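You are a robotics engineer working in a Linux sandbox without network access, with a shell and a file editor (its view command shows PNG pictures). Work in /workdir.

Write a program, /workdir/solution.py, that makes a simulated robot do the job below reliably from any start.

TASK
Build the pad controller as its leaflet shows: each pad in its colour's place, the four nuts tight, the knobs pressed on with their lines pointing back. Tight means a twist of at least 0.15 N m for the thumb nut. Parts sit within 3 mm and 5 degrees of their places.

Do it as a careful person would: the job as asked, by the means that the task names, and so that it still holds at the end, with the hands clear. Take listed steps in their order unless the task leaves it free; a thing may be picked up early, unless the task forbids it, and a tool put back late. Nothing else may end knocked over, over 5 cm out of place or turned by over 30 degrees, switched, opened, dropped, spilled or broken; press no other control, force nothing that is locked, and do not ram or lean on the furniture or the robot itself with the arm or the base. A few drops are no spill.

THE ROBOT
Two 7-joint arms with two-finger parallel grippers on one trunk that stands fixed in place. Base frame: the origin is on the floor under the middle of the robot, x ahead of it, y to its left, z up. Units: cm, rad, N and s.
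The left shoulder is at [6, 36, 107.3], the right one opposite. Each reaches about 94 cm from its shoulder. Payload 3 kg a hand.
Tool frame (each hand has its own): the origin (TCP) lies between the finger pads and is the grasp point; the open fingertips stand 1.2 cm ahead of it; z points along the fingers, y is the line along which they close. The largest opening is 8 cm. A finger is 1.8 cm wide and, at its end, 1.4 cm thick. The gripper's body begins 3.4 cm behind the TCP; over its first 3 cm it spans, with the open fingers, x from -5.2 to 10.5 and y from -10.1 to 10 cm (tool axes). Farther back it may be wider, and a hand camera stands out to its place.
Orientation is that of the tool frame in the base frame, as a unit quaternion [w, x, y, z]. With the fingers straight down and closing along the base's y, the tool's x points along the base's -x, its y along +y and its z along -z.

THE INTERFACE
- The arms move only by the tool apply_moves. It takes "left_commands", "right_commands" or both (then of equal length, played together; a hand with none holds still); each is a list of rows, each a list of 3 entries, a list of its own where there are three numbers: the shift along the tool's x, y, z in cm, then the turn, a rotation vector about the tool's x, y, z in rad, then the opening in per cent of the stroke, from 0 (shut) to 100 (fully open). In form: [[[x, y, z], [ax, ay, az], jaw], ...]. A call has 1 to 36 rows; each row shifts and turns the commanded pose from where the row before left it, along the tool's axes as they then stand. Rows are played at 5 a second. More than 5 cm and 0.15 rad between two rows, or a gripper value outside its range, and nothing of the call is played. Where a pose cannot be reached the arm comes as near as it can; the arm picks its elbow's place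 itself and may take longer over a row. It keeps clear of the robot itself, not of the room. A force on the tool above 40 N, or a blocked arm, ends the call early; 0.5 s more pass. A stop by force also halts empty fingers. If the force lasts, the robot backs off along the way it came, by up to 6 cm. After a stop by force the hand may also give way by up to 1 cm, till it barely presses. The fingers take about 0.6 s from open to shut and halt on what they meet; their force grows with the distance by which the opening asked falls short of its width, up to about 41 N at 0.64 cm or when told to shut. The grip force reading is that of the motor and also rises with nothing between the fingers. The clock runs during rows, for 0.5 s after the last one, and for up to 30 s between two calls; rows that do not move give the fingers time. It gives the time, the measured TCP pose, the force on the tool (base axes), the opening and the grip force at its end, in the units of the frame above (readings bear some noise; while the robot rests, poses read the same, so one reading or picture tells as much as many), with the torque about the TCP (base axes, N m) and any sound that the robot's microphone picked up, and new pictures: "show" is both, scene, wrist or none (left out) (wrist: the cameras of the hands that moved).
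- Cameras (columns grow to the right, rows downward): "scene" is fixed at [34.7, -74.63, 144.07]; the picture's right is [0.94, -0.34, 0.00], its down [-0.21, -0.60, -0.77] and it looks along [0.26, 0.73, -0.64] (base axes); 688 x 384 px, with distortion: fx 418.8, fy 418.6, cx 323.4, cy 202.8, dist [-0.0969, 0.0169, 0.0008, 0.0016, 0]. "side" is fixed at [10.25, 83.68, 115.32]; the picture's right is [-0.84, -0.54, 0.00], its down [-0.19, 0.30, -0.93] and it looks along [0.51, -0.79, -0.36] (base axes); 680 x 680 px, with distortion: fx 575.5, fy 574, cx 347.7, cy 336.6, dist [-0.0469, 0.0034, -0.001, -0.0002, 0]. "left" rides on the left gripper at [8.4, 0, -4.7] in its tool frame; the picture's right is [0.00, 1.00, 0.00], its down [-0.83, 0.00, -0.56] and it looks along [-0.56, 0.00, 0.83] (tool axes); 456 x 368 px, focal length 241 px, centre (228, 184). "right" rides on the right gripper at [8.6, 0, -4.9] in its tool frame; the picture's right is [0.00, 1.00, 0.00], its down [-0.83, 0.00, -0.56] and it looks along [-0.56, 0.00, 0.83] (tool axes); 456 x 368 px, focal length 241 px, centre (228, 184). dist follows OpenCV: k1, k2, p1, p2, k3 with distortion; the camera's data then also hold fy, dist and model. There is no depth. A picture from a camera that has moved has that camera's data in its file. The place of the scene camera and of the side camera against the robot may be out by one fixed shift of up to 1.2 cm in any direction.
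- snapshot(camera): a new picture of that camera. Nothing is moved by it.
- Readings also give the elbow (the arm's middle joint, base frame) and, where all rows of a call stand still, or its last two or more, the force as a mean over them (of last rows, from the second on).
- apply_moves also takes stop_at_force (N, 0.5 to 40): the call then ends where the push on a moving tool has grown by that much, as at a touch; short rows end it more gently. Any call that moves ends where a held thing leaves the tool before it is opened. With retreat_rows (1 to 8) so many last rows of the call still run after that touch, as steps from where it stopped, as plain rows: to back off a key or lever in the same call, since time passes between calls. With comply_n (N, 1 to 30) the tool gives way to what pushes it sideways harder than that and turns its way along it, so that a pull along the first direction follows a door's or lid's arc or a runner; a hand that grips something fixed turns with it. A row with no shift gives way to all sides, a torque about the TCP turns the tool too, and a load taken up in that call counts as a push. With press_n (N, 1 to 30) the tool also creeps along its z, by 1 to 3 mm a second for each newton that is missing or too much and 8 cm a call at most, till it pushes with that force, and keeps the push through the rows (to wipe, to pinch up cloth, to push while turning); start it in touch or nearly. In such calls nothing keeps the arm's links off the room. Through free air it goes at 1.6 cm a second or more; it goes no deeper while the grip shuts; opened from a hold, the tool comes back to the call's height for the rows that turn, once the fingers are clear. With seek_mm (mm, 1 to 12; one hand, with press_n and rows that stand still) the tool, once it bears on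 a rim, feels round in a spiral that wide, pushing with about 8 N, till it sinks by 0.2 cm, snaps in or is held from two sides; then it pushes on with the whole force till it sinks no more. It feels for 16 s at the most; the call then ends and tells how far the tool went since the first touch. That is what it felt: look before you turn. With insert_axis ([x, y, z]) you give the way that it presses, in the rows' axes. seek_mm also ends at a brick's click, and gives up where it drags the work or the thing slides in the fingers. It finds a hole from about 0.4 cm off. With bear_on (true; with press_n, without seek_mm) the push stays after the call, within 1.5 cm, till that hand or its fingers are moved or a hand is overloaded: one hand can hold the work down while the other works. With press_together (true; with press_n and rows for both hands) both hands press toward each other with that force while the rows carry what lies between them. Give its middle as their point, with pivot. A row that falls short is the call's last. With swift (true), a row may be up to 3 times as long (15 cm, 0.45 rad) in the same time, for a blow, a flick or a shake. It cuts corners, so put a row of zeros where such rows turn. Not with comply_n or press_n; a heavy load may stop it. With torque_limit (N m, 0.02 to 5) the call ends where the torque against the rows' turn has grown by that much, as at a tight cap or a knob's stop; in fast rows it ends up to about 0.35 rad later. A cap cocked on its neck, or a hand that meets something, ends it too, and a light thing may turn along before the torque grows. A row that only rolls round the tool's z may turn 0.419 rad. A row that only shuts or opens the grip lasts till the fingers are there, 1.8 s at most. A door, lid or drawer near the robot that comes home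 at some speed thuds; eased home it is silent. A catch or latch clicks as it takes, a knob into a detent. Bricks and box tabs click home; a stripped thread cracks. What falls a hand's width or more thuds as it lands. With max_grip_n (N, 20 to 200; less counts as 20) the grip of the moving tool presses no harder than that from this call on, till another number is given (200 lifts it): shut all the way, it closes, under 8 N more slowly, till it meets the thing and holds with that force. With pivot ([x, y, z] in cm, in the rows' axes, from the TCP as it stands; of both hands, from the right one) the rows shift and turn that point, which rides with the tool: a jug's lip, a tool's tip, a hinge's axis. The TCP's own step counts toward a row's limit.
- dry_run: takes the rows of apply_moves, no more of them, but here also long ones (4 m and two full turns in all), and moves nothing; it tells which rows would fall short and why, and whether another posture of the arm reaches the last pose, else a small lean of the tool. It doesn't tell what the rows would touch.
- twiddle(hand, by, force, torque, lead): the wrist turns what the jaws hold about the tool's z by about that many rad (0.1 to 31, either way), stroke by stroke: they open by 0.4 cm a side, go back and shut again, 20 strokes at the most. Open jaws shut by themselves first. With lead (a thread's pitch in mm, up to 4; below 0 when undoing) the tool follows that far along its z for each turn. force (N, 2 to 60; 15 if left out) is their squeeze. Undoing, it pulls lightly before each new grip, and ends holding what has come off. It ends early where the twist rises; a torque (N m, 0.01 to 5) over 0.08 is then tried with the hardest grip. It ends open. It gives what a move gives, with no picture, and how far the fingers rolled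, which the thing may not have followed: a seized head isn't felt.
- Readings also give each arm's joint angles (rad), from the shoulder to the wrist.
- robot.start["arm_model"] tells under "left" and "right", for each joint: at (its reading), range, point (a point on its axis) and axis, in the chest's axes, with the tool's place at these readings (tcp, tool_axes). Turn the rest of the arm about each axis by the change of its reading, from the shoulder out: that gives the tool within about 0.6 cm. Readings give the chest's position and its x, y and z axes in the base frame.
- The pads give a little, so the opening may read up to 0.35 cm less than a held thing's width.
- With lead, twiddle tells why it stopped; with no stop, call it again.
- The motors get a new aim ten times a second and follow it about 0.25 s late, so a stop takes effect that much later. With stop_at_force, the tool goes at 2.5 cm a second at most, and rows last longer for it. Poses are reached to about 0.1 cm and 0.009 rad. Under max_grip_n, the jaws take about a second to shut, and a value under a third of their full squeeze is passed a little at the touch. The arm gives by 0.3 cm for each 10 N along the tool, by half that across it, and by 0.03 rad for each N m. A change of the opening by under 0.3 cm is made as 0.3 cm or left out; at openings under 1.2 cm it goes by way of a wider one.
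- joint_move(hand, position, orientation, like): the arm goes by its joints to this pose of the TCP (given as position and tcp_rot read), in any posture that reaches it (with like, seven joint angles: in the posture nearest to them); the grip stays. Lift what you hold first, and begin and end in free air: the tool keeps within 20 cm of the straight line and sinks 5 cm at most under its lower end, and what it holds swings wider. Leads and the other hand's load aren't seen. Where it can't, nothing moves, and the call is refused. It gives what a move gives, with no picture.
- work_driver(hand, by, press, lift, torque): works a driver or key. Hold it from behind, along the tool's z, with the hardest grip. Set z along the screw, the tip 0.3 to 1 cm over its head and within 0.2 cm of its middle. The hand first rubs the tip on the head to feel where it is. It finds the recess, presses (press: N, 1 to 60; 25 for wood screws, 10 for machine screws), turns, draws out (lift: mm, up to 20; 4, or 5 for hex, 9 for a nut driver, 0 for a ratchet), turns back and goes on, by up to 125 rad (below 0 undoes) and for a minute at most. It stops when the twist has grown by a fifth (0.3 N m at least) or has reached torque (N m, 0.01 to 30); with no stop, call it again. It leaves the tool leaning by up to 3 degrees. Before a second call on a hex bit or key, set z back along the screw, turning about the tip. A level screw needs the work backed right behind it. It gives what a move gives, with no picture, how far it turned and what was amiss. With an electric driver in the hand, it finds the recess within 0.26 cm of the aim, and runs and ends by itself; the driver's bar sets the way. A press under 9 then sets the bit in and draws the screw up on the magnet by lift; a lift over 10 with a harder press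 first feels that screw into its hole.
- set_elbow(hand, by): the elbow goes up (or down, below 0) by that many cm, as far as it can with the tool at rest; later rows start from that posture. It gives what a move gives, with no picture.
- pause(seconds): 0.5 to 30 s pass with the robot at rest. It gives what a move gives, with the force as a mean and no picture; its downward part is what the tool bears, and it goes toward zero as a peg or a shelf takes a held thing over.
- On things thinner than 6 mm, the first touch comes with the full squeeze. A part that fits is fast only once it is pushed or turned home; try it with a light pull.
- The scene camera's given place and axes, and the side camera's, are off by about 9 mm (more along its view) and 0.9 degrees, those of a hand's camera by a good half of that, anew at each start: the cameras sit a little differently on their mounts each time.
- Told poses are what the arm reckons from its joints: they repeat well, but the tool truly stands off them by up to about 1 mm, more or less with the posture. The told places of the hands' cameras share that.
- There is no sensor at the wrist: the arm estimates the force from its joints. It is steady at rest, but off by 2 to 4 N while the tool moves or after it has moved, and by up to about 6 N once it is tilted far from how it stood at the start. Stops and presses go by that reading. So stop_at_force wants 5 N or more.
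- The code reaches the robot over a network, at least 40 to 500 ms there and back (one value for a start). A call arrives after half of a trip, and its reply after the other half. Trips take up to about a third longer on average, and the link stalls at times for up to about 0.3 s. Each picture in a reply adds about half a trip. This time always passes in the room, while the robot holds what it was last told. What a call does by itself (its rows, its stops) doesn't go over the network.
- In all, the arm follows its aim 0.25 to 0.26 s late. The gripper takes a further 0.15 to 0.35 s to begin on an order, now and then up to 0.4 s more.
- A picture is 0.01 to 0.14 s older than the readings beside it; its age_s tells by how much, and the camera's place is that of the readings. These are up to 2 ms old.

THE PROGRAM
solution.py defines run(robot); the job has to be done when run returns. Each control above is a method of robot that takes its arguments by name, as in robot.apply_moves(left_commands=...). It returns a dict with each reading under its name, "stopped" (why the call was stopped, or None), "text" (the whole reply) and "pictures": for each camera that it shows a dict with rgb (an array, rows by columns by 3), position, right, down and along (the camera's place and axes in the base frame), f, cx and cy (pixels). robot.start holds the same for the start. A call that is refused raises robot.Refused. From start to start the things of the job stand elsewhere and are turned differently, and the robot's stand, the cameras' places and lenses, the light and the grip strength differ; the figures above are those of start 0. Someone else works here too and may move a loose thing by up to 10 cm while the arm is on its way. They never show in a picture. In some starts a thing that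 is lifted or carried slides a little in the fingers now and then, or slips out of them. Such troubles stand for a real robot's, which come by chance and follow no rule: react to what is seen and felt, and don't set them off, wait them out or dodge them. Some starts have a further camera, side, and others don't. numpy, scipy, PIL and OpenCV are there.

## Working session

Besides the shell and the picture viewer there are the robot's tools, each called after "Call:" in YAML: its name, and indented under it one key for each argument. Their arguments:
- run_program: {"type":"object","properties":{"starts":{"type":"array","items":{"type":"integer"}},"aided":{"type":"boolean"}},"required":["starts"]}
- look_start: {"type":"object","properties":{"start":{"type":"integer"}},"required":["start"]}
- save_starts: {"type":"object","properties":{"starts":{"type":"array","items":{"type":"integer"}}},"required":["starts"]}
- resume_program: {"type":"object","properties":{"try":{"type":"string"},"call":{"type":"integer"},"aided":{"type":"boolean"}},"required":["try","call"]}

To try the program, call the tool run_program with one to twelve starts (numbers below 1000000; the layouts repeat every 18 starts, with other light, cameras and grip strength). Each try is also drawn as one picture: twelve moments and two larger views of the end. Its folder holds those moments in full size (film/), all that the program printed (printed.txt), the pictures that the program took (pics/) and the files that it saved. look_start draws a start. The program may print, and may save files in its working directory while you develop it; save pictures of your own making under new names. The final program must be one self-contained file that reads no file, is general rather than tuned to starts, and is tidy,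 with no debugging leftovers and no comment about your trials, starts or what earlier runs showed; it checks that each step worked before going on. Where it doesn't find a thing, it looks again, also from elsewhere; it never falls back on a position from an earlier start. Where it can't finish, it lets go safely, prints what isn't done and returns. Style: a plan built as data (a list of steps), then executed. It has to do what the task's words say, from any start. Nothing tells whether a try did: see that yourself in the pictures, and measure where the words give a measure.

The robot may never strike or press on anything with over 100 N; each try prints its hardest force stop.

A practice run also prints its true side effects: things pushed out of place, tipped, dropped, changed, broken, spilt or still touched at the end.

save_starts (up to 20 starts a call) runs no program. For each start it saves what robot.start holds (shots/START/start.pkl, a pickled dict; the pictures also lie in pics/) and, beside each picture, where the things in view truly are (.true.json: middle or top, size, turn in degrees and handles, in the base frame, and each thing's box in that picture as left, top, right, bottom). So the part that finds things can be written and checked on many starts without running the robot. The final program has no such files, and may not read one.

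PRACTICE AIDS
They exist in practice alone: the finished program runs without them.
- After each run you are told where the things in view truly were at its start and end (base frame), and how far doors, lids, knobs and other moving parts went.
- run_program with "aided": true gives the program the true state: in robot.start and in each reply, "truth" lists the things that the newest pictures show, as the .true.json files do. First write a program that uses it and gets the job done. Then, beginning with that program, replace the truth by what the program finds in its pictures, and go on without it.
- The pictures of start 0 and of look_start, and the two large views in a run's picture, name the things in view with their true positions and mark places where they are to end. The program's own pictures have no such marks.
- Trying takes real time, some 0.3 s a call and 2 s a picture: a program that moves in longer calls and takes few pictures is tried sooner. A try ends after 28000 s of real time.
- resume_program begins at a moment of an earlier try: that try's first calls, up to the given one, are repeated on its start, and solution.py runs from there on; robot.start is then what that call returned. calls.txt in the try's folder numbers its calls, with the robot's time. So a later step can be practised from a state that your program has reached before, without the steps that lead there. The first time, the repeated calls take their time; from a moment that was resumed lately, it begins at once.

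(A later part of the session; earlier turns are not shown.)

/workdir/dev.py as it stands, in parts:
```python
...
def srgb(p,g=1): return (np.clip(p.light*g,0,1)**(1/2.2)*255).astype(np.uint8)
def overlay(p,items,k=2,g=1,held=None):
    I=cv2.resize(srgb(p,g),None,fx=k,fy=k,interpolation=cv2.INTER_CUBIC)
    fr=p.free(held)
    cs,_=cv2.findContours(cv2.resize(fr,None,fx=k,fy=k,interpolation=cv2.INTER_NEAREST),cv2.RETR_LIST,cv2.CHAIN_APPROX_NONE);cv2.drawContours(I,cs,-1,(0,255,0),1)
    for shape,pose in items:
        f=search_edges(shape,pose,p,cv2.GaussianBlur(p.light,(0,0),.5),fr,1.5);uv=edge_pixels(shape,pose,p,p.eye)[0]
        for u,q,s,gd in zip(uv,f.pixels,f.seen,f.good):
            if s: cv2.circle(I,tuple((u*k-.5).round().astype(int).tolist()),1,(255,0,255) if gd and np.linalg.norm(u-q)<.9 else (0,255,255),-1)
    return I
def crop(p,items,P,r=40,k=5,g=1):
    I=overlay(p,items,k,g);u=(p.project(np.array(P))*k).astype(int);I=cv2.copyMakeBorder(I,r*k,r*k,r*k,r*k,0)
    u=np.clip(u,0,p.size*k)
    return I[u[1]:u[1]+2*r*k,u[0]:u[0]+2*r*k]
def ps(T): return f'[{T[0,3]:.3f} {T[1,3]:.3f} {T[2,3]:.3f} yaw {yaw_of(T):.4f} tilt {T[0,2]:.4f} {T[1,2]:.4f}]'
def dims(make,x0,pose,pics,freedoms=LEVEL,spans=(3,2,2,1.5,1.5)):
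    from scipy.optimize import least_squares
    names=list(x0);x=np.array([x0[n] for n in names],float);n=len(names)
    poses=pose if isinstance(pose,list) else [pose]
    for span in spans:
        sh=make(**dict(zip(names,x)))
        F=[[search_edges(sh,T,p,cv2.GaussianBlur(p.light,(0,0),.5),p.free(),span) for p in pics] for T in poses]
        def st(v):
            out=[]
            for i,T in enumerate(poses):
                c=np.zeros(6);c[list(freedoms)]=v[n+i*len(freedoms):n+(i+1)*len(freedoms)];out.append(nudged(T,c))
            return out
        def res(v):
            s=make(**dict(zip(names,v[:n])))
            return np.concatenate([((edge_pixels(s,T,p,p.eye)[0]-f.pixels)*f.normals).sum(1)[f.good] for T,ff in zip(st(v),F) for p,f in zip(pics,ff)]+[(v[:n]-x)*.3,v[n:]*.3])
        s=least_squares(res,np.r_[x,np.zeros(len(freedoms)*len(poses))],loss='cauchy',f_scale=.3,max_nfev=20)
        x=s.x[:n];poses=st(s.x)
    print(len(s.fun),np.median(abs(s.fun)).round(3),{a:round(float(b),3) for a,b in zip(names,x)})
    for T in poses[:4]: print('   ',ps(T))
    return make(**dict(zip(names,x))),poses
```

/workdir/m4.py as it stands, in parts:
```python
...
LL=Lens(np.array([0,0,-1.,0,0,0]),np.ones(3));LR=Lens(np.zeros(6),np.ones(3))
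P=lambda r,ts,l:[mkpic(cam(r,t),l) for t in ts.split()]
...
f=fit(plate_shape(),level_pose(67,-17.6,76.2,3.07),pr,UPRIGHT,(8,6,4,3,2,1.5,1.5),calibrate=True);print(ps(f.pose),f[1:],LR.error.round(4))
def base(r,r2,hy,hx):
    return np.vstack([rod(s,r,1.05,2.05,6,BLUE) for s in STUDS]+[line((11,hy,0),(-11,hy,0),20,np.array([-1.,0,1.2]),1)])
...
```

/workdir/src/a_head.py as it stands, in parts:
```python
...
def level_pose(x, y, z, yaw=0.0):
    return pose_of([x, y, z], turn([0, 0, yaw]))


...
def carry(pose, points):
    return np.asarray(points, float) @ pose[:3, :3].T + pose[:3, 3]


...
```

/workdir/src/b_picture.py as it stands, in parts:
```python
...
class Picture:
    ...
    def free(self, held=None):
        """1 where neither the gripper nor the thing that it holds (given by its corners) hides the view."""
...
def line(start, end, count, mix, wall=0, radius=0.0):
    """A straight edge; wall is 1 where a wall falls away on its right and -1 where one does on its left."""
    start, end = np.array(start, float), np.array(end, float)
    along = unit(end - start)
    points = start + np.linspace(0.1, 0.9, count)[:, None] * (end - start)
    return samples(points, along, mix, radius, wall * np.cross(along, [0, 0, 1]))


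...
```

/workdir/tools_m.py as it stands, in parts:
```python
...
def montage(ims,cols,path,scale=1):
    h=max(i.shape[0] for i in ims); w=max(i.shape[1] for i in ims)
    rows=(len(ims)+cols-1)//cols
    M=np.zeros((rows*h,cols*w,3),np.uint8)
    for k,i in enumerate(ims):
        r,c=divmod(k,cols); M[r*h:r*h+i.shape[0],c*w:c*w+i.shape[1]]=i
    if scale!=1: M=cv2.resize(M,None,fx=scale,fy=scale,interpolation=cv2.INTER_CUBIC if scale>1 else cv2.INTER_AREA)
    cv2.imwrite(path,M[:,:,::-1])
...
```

View /workdir/tmp/m1.png

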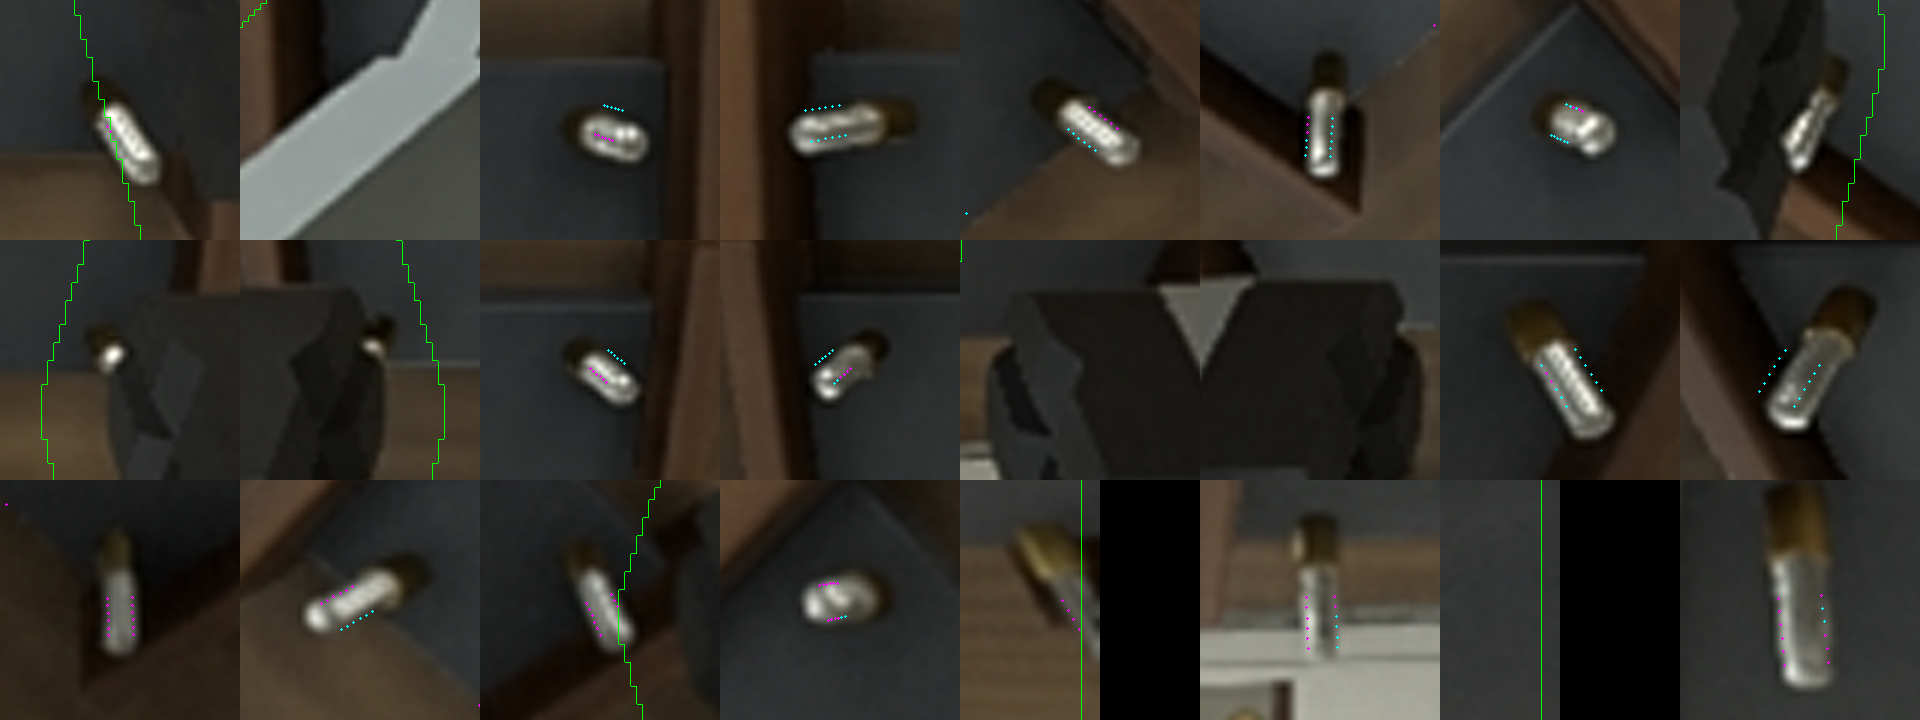

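View /workdir/tmp/m2.png

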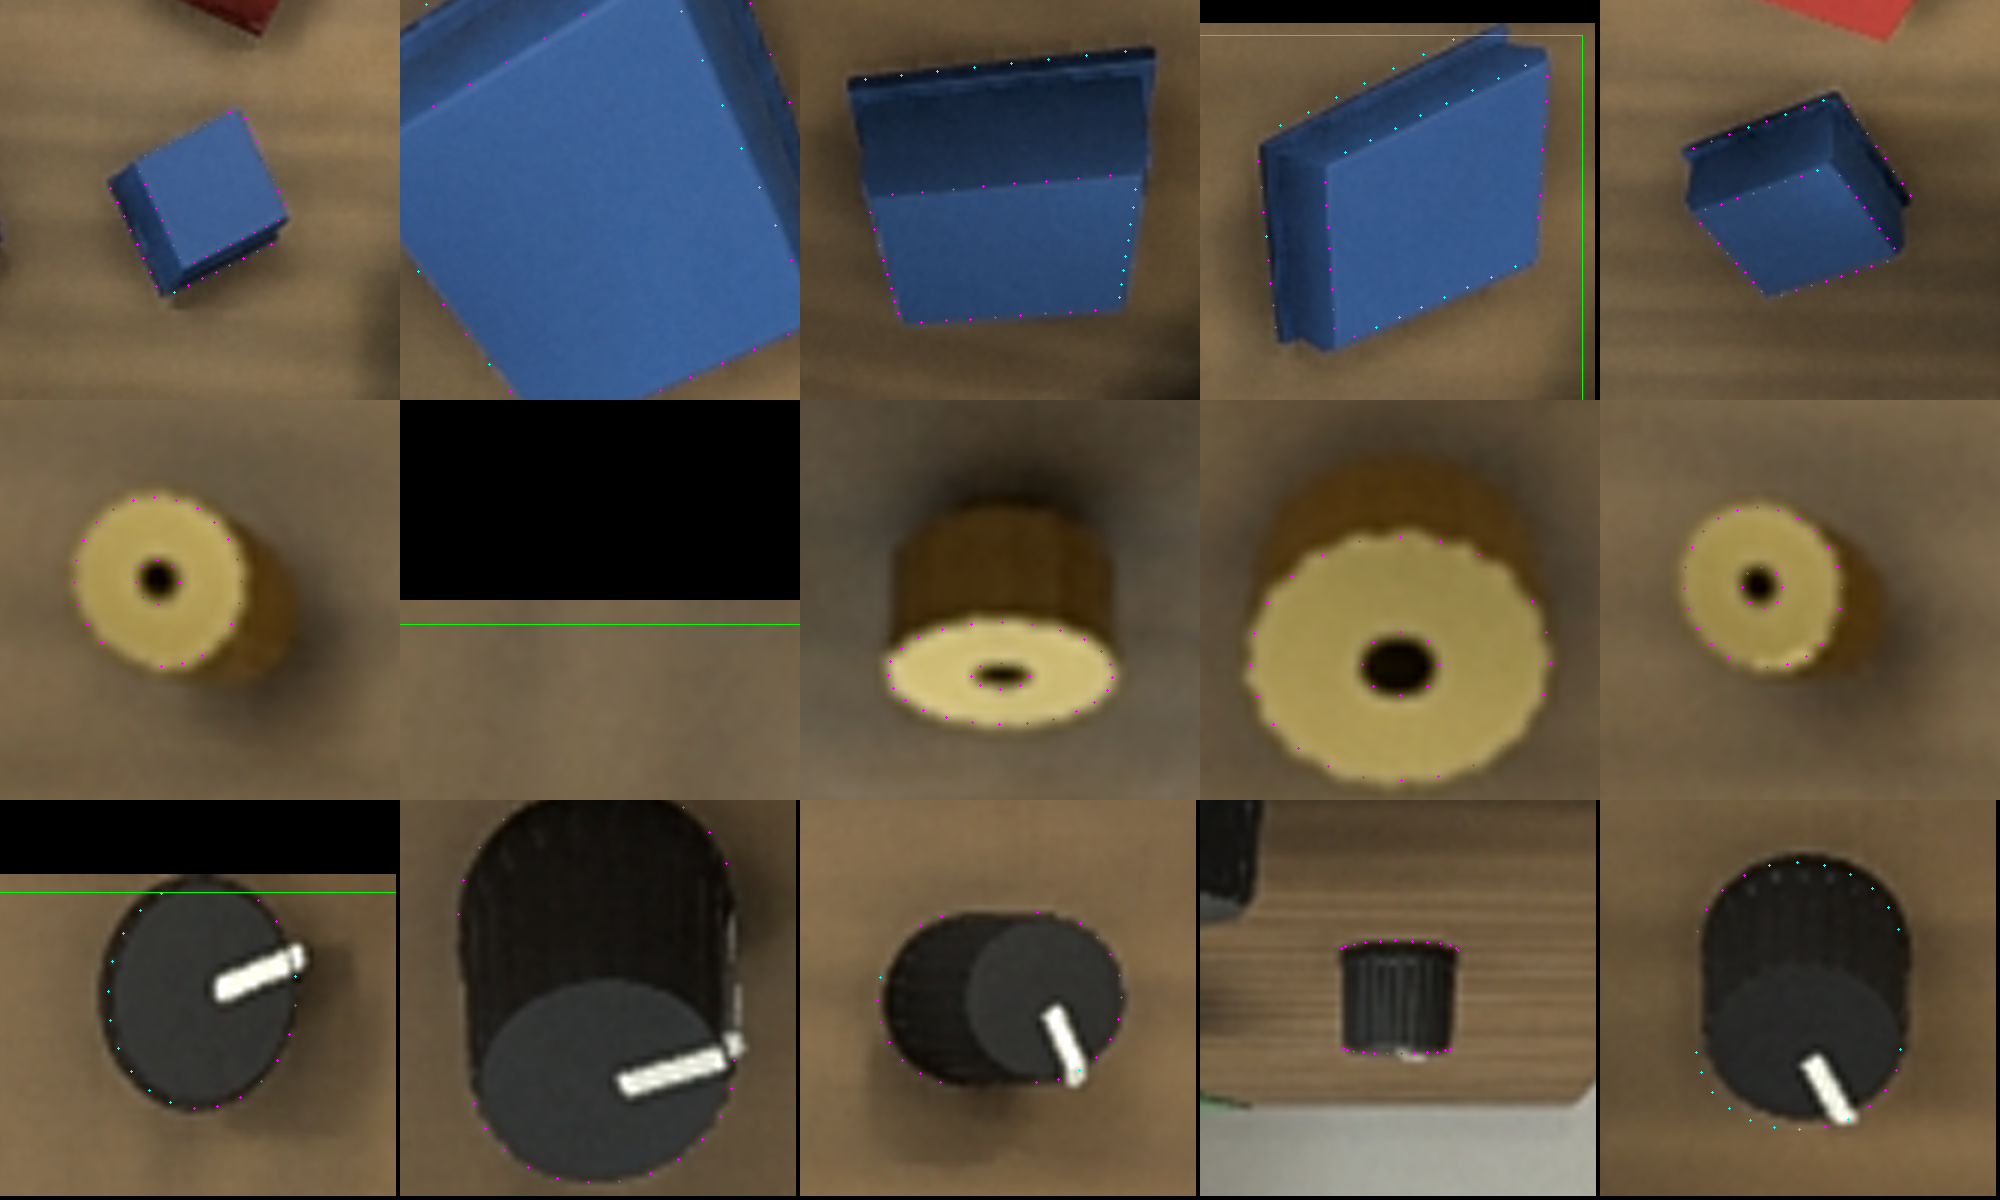

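```bash
cd /workdir && python3 - <<'E'
import re
s=open('dev.py').read()
s=s.replace("def dims(make,x0,pose,pics,freedoms=LEVEL,spans=(3,2,2,1.5,1.5)):","def dims(make,x0,pose,pics,freedoms=LEVEL,spans=(3,2,2,1.5,1.5),gamma=1):").replace("cv2.GaussianBlur(p.light,(0,0),.5),p.free(),span)","cv2.GaussianBlur(p.light,(0,0),.5)**gamma,p.free(),span)")
s=s.replace("def overlay(p,items,k=2,g=1,held=None):","def overlay(p,items,k=2,g=1,held=None,gamma=1):").replace("cv2.GaussianBlur(p.light,(0,0),.5),fr,1.5)","cv2.GaussianBlur(p.light,(0,0),.5)**gamma,fr,1.5)").replace("def crop(p,items,P,r=40,k=5,g=1):\n    I=overlay(p,items,k,g)","def crop(p,items,P,r=40,k=5,g=1,gamma=1,held=None):\n    I=overlay(p,items,k,g,held,gamma)")
open('dev.py','w').write(s)
s=open('m4.py').read()
s=s[:s.index('def base')]+'''
def base(r,hy):
    return np.vstack([rod(s,r,1.05,2.05,6,BLUE) for s in STUDS]+[line((11,hy,0),(-11,hy,0),10,np.array([-1.,0,1.2]),1)])
bl=P(4,'c0 c3 c1 b5 b1 b2 b3',LL)+P(3,'case1 case2 leaf1 leaf2',LL)
sh,(T,)=dims(base,dict(r=.28,hy=6.0),level_pose(73.4,8.0,75.65,-1.573),bl,UPRIGHT,gamma=.2)
br=P(4,'c4 c5 f1 f2 f3 f0',LR)
sh,(T2,)=dims(base,dict(r=.28,hy=6.0),level_pose(73.3,8.1,75.65,-1.573),br,UPRIGHT,gamma=.2)
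for p in bl: dims(lambda: base(.29,5.95),{},T,[p],gamma=.2)
montage([crop(p,[(sh,T)],carry(T,[*s,1.2]),20,6,gamma=.2) for p in bl[:2]+bl[7:9] for s in STUDS]+[crop(p,[(sh,T2)],carry(T2,[*s,1.2]),20,6,gamma=.2) for p in br[:2] for s in STUDS],8,'tmp/m1.png')
'''
open('m5.py','w').write(s)
E
python3 m5.py
```

```text
[68.902 32.830 76.105 yaw 0.1202 tilt 0.0000 0.0000] (np.float64(0.9447031431897556), 1623) [ 0.056  0.025 -1.426 -0.004  0.002  0.01 ]
[66.830 -17.495 76.173 yaw 3.0701 tilt 0.0000 0.0000] (np.float64(1.0), 1007) [ 0.027  0.065 -0.515  0.004  0.005  0.006]
324 0.402 {'r': 0.268, 'hy': 6.195}
    [73.417 7.919 75.415 yaw -1.5731 tilt 0.0000 0.0000]
181 0.195 {'r': 0.297, 'hy': 5.99}
    [73.367 8.143 75.521 yaw -1.5693 tilt 0.0000 0.0000]
38 0.056 {}
    [73.456 7.964 75.415 yaw -1.5758 tilt 0.0000 0.0000]
44 0.212 {}
    [73.589 8.028 75.415 yaw -1.5843 tilt 0.0000 0.0000]
16 0.053 {}
    [72.771 7.211 75.415 yaw -1.7513 tilt 0.0000 0.0000]
23 0.124 {}
    [73.457 7.951 75.415 yaw -1.5685 tilt 0.0000 0.0000]
29 0.075 {}
    [73.678 7.835 75.415 yaw -1.5496 tilt 0.0000 0.0000]
38 0.081 {}
    [73.362 7.830 75.415 yaw -1.5728 tilt 0.0000 0.0000]
30 0.125 {}
    [73.463 7.854 75.415 yaw -1.5649 tilt 0.0000 0.0000]
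34 0.184 {}
    [73.491 8.084 75.415 yaw -1.5910 tilt 0.0000 0.0000]
33 0.155 {}
    [73.472 8.060 75.415 yaw -1.5953 tilt 0.0000 0.0000]
36 0.095 {}
    [73.589 7.957 75.415 yaw -1.5659 tilt 0.0000 0.0000]
29 0.235 {}
    [73.559 7.868 75.415 yaw -1.5599 tilt 0.0000 0.0000]
```

View /workdir/tmp/m1.png

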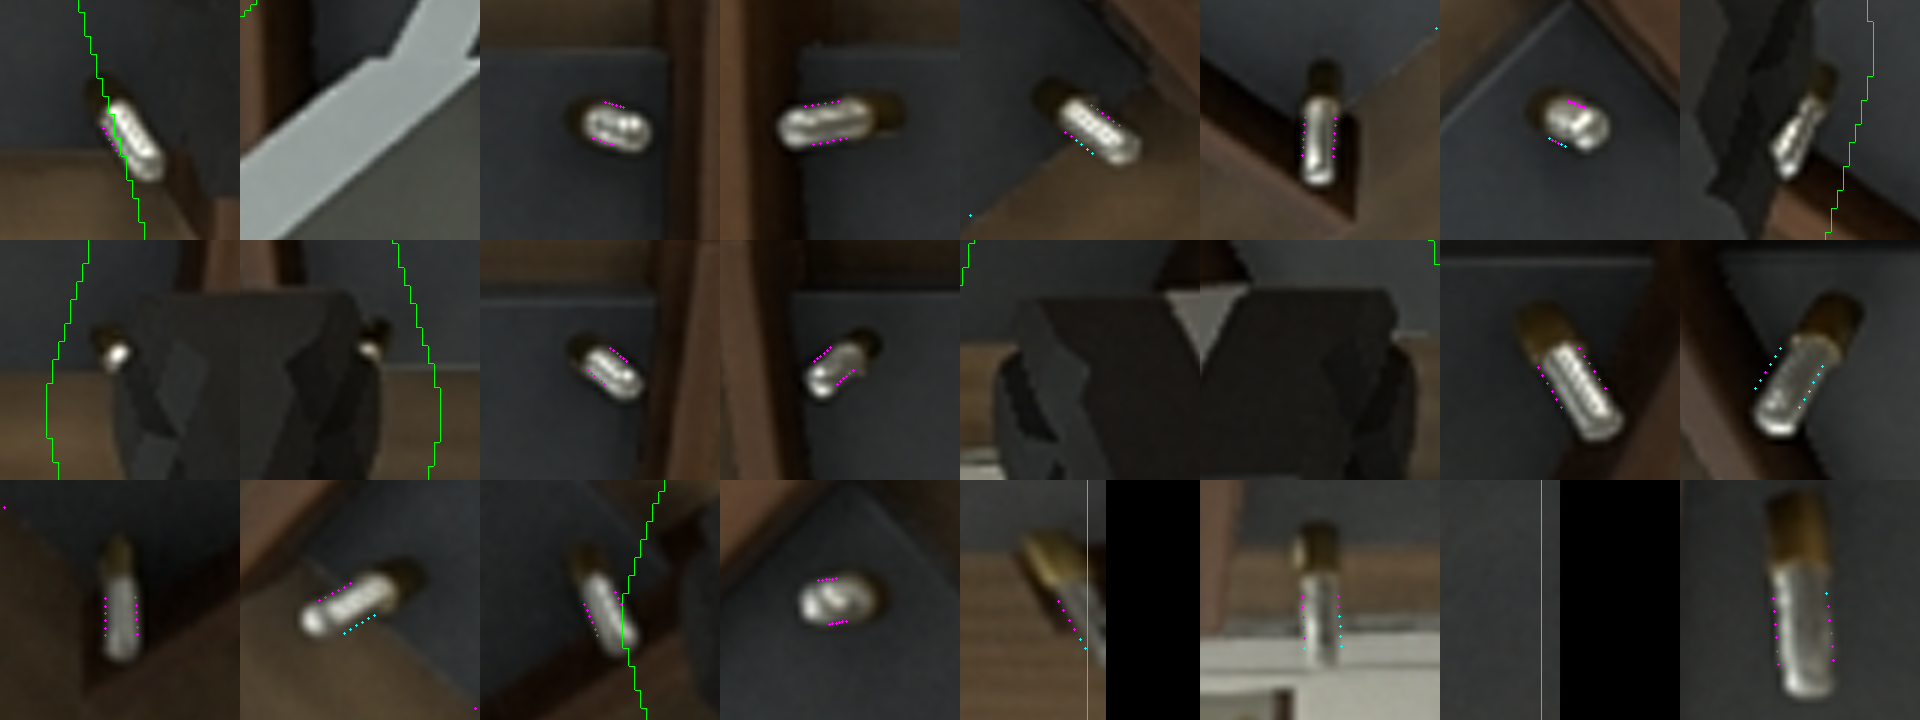

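```bash
cd /workdir; ls; ls src runs; cat src/a_head.py
```

```text
base.py
dev.py
ex1.py
kin.py
m1.py
m2.py
m3.py
m4.py
m5.py
meas.py
pics
runs
shots
solution.py
src
start0
tmp
tools_m.py
runs:
002_start1
003_start0
004_start0
005_start0

src:
a_head.py
b_picture.py
"""Builds the pad controller: board, pads, face plate, thumb nuts and knobs.

Lengths are in cm, angles in rad. A pose is a 4 x 4 matrix. The kit's axes are those of someone who sits before the
controller: x to the right, y to the back, z up. Board and plate have their origin in the middle of their top face,
the base in the middle of its floor, small parts in the middle of their foot.
"""
from collections import namedtuple
from dataclasses import dataclass
from itertools import product

import cv2
import numpy as np
from scipy.spatial.transform import Rotation

# ---------------------------------------------------------------- the kit and the robot

SHEET = (12.4, 7.3)  # half sizes of board and plate
POCKETS = [((column - 1.5) * 4.4, -row * 4.4) for row in range(2) for column in range(4)]  # back row first
STUDS = [(-11.1, 5.0), (11.1, 5.0), (-11.1, -5.0), (11.1, -5.0)]
SHAFTS = [(-5.2, 4.9), (0.0, 4.9), (5.2, 4.9)]
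FLOOR_HEIGHT = 1.7  # of the base's floor over the table
TRESTLE_HEIGHT = 2.0
BOARD_THICKNESS, PLATE_THICKNESS = 0.16, 0.2
GRID_HEIGHT = 0.3
SPACER_HEIGHT, STUD_HEIGHT = 0.85, 2.2  # over the base's floor
TIP = 1.2  # of the fingers, ahead of the TCP
LENS_AXES = np.array([[0, -0.8269, -0.5624], [1, 0, 0], [0, -0.5624, 0.8269]])  # right, down, along in tool axes


# ---------------------------------------------------------------- geometry

def turn(vector):
    return cv2.Rodrigues(np.asarray(vector, float))[0]


def turn_vector(matrix):
    return Rotation.from_matrix(matrix).as_rotvec()


def pose_of(place, axes=None):
    pose = np.eye(4)
    pose[:3, 3] = place
    if axes is not None:
        pose[:3, :3] = axes
    return pose


def level_pose(x, y, z, yaw=0.0):
    return pose_of([x, y, z], turn([0, 0, yaw]))


def tool_pose(place, yaw=0.0, lean=0.0, lean_way=None):
    """Fingers down with the camera looking along yaw; the fingertips then lean out towards lean_way."""
    way = yaw if lean_way is None else lean_way
    tilt = turn(lean * np.array([np.sin(way), -np.cos(way), 0]))
    return pose_of(place, tilt @ turn([0, 0, yaw]) @ np.diag([-1.0, 1.0, -1.0]))


def moved(pose, shift):
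    return pose_of(shift) @ pose


def nudged(pose, change):
    """The pose shifted and turned along its own axes."""
    return pose @ pose_of(change[:3], turn(change[3:6]))


def inverse(pose):
    return pose_of(-pose[:3, :3].T @ pose[:3, 3], pose[:3, :3].T)


def carry(pose, points):
    return np.asarray(points, float) @ pose[:3, :3].T + pose[:3, 3]


def yaw_of(pose):
    return np.arctan2(-pose[0, 1], pose[1, 1])


def tilt_of(pose):
    return np.arccos(min(1.0, abs(pose[2, 2])))


def wrap(angle, period=2 * np.pi):
    return (angle + period / 2) % period - period / 2


def unit(vectors):
    return vectors / np.maximum(np.linalg.norm(vectors, axis=-1, keepdims=True), 1e-9)


def apart(a, b):
    """The level distance of two places."""
    return float(np.hypot(a[0] - b[0], a[1] - b[1]))


def corners(*spans):
    return np.array(list(product(*spans)), float)
```

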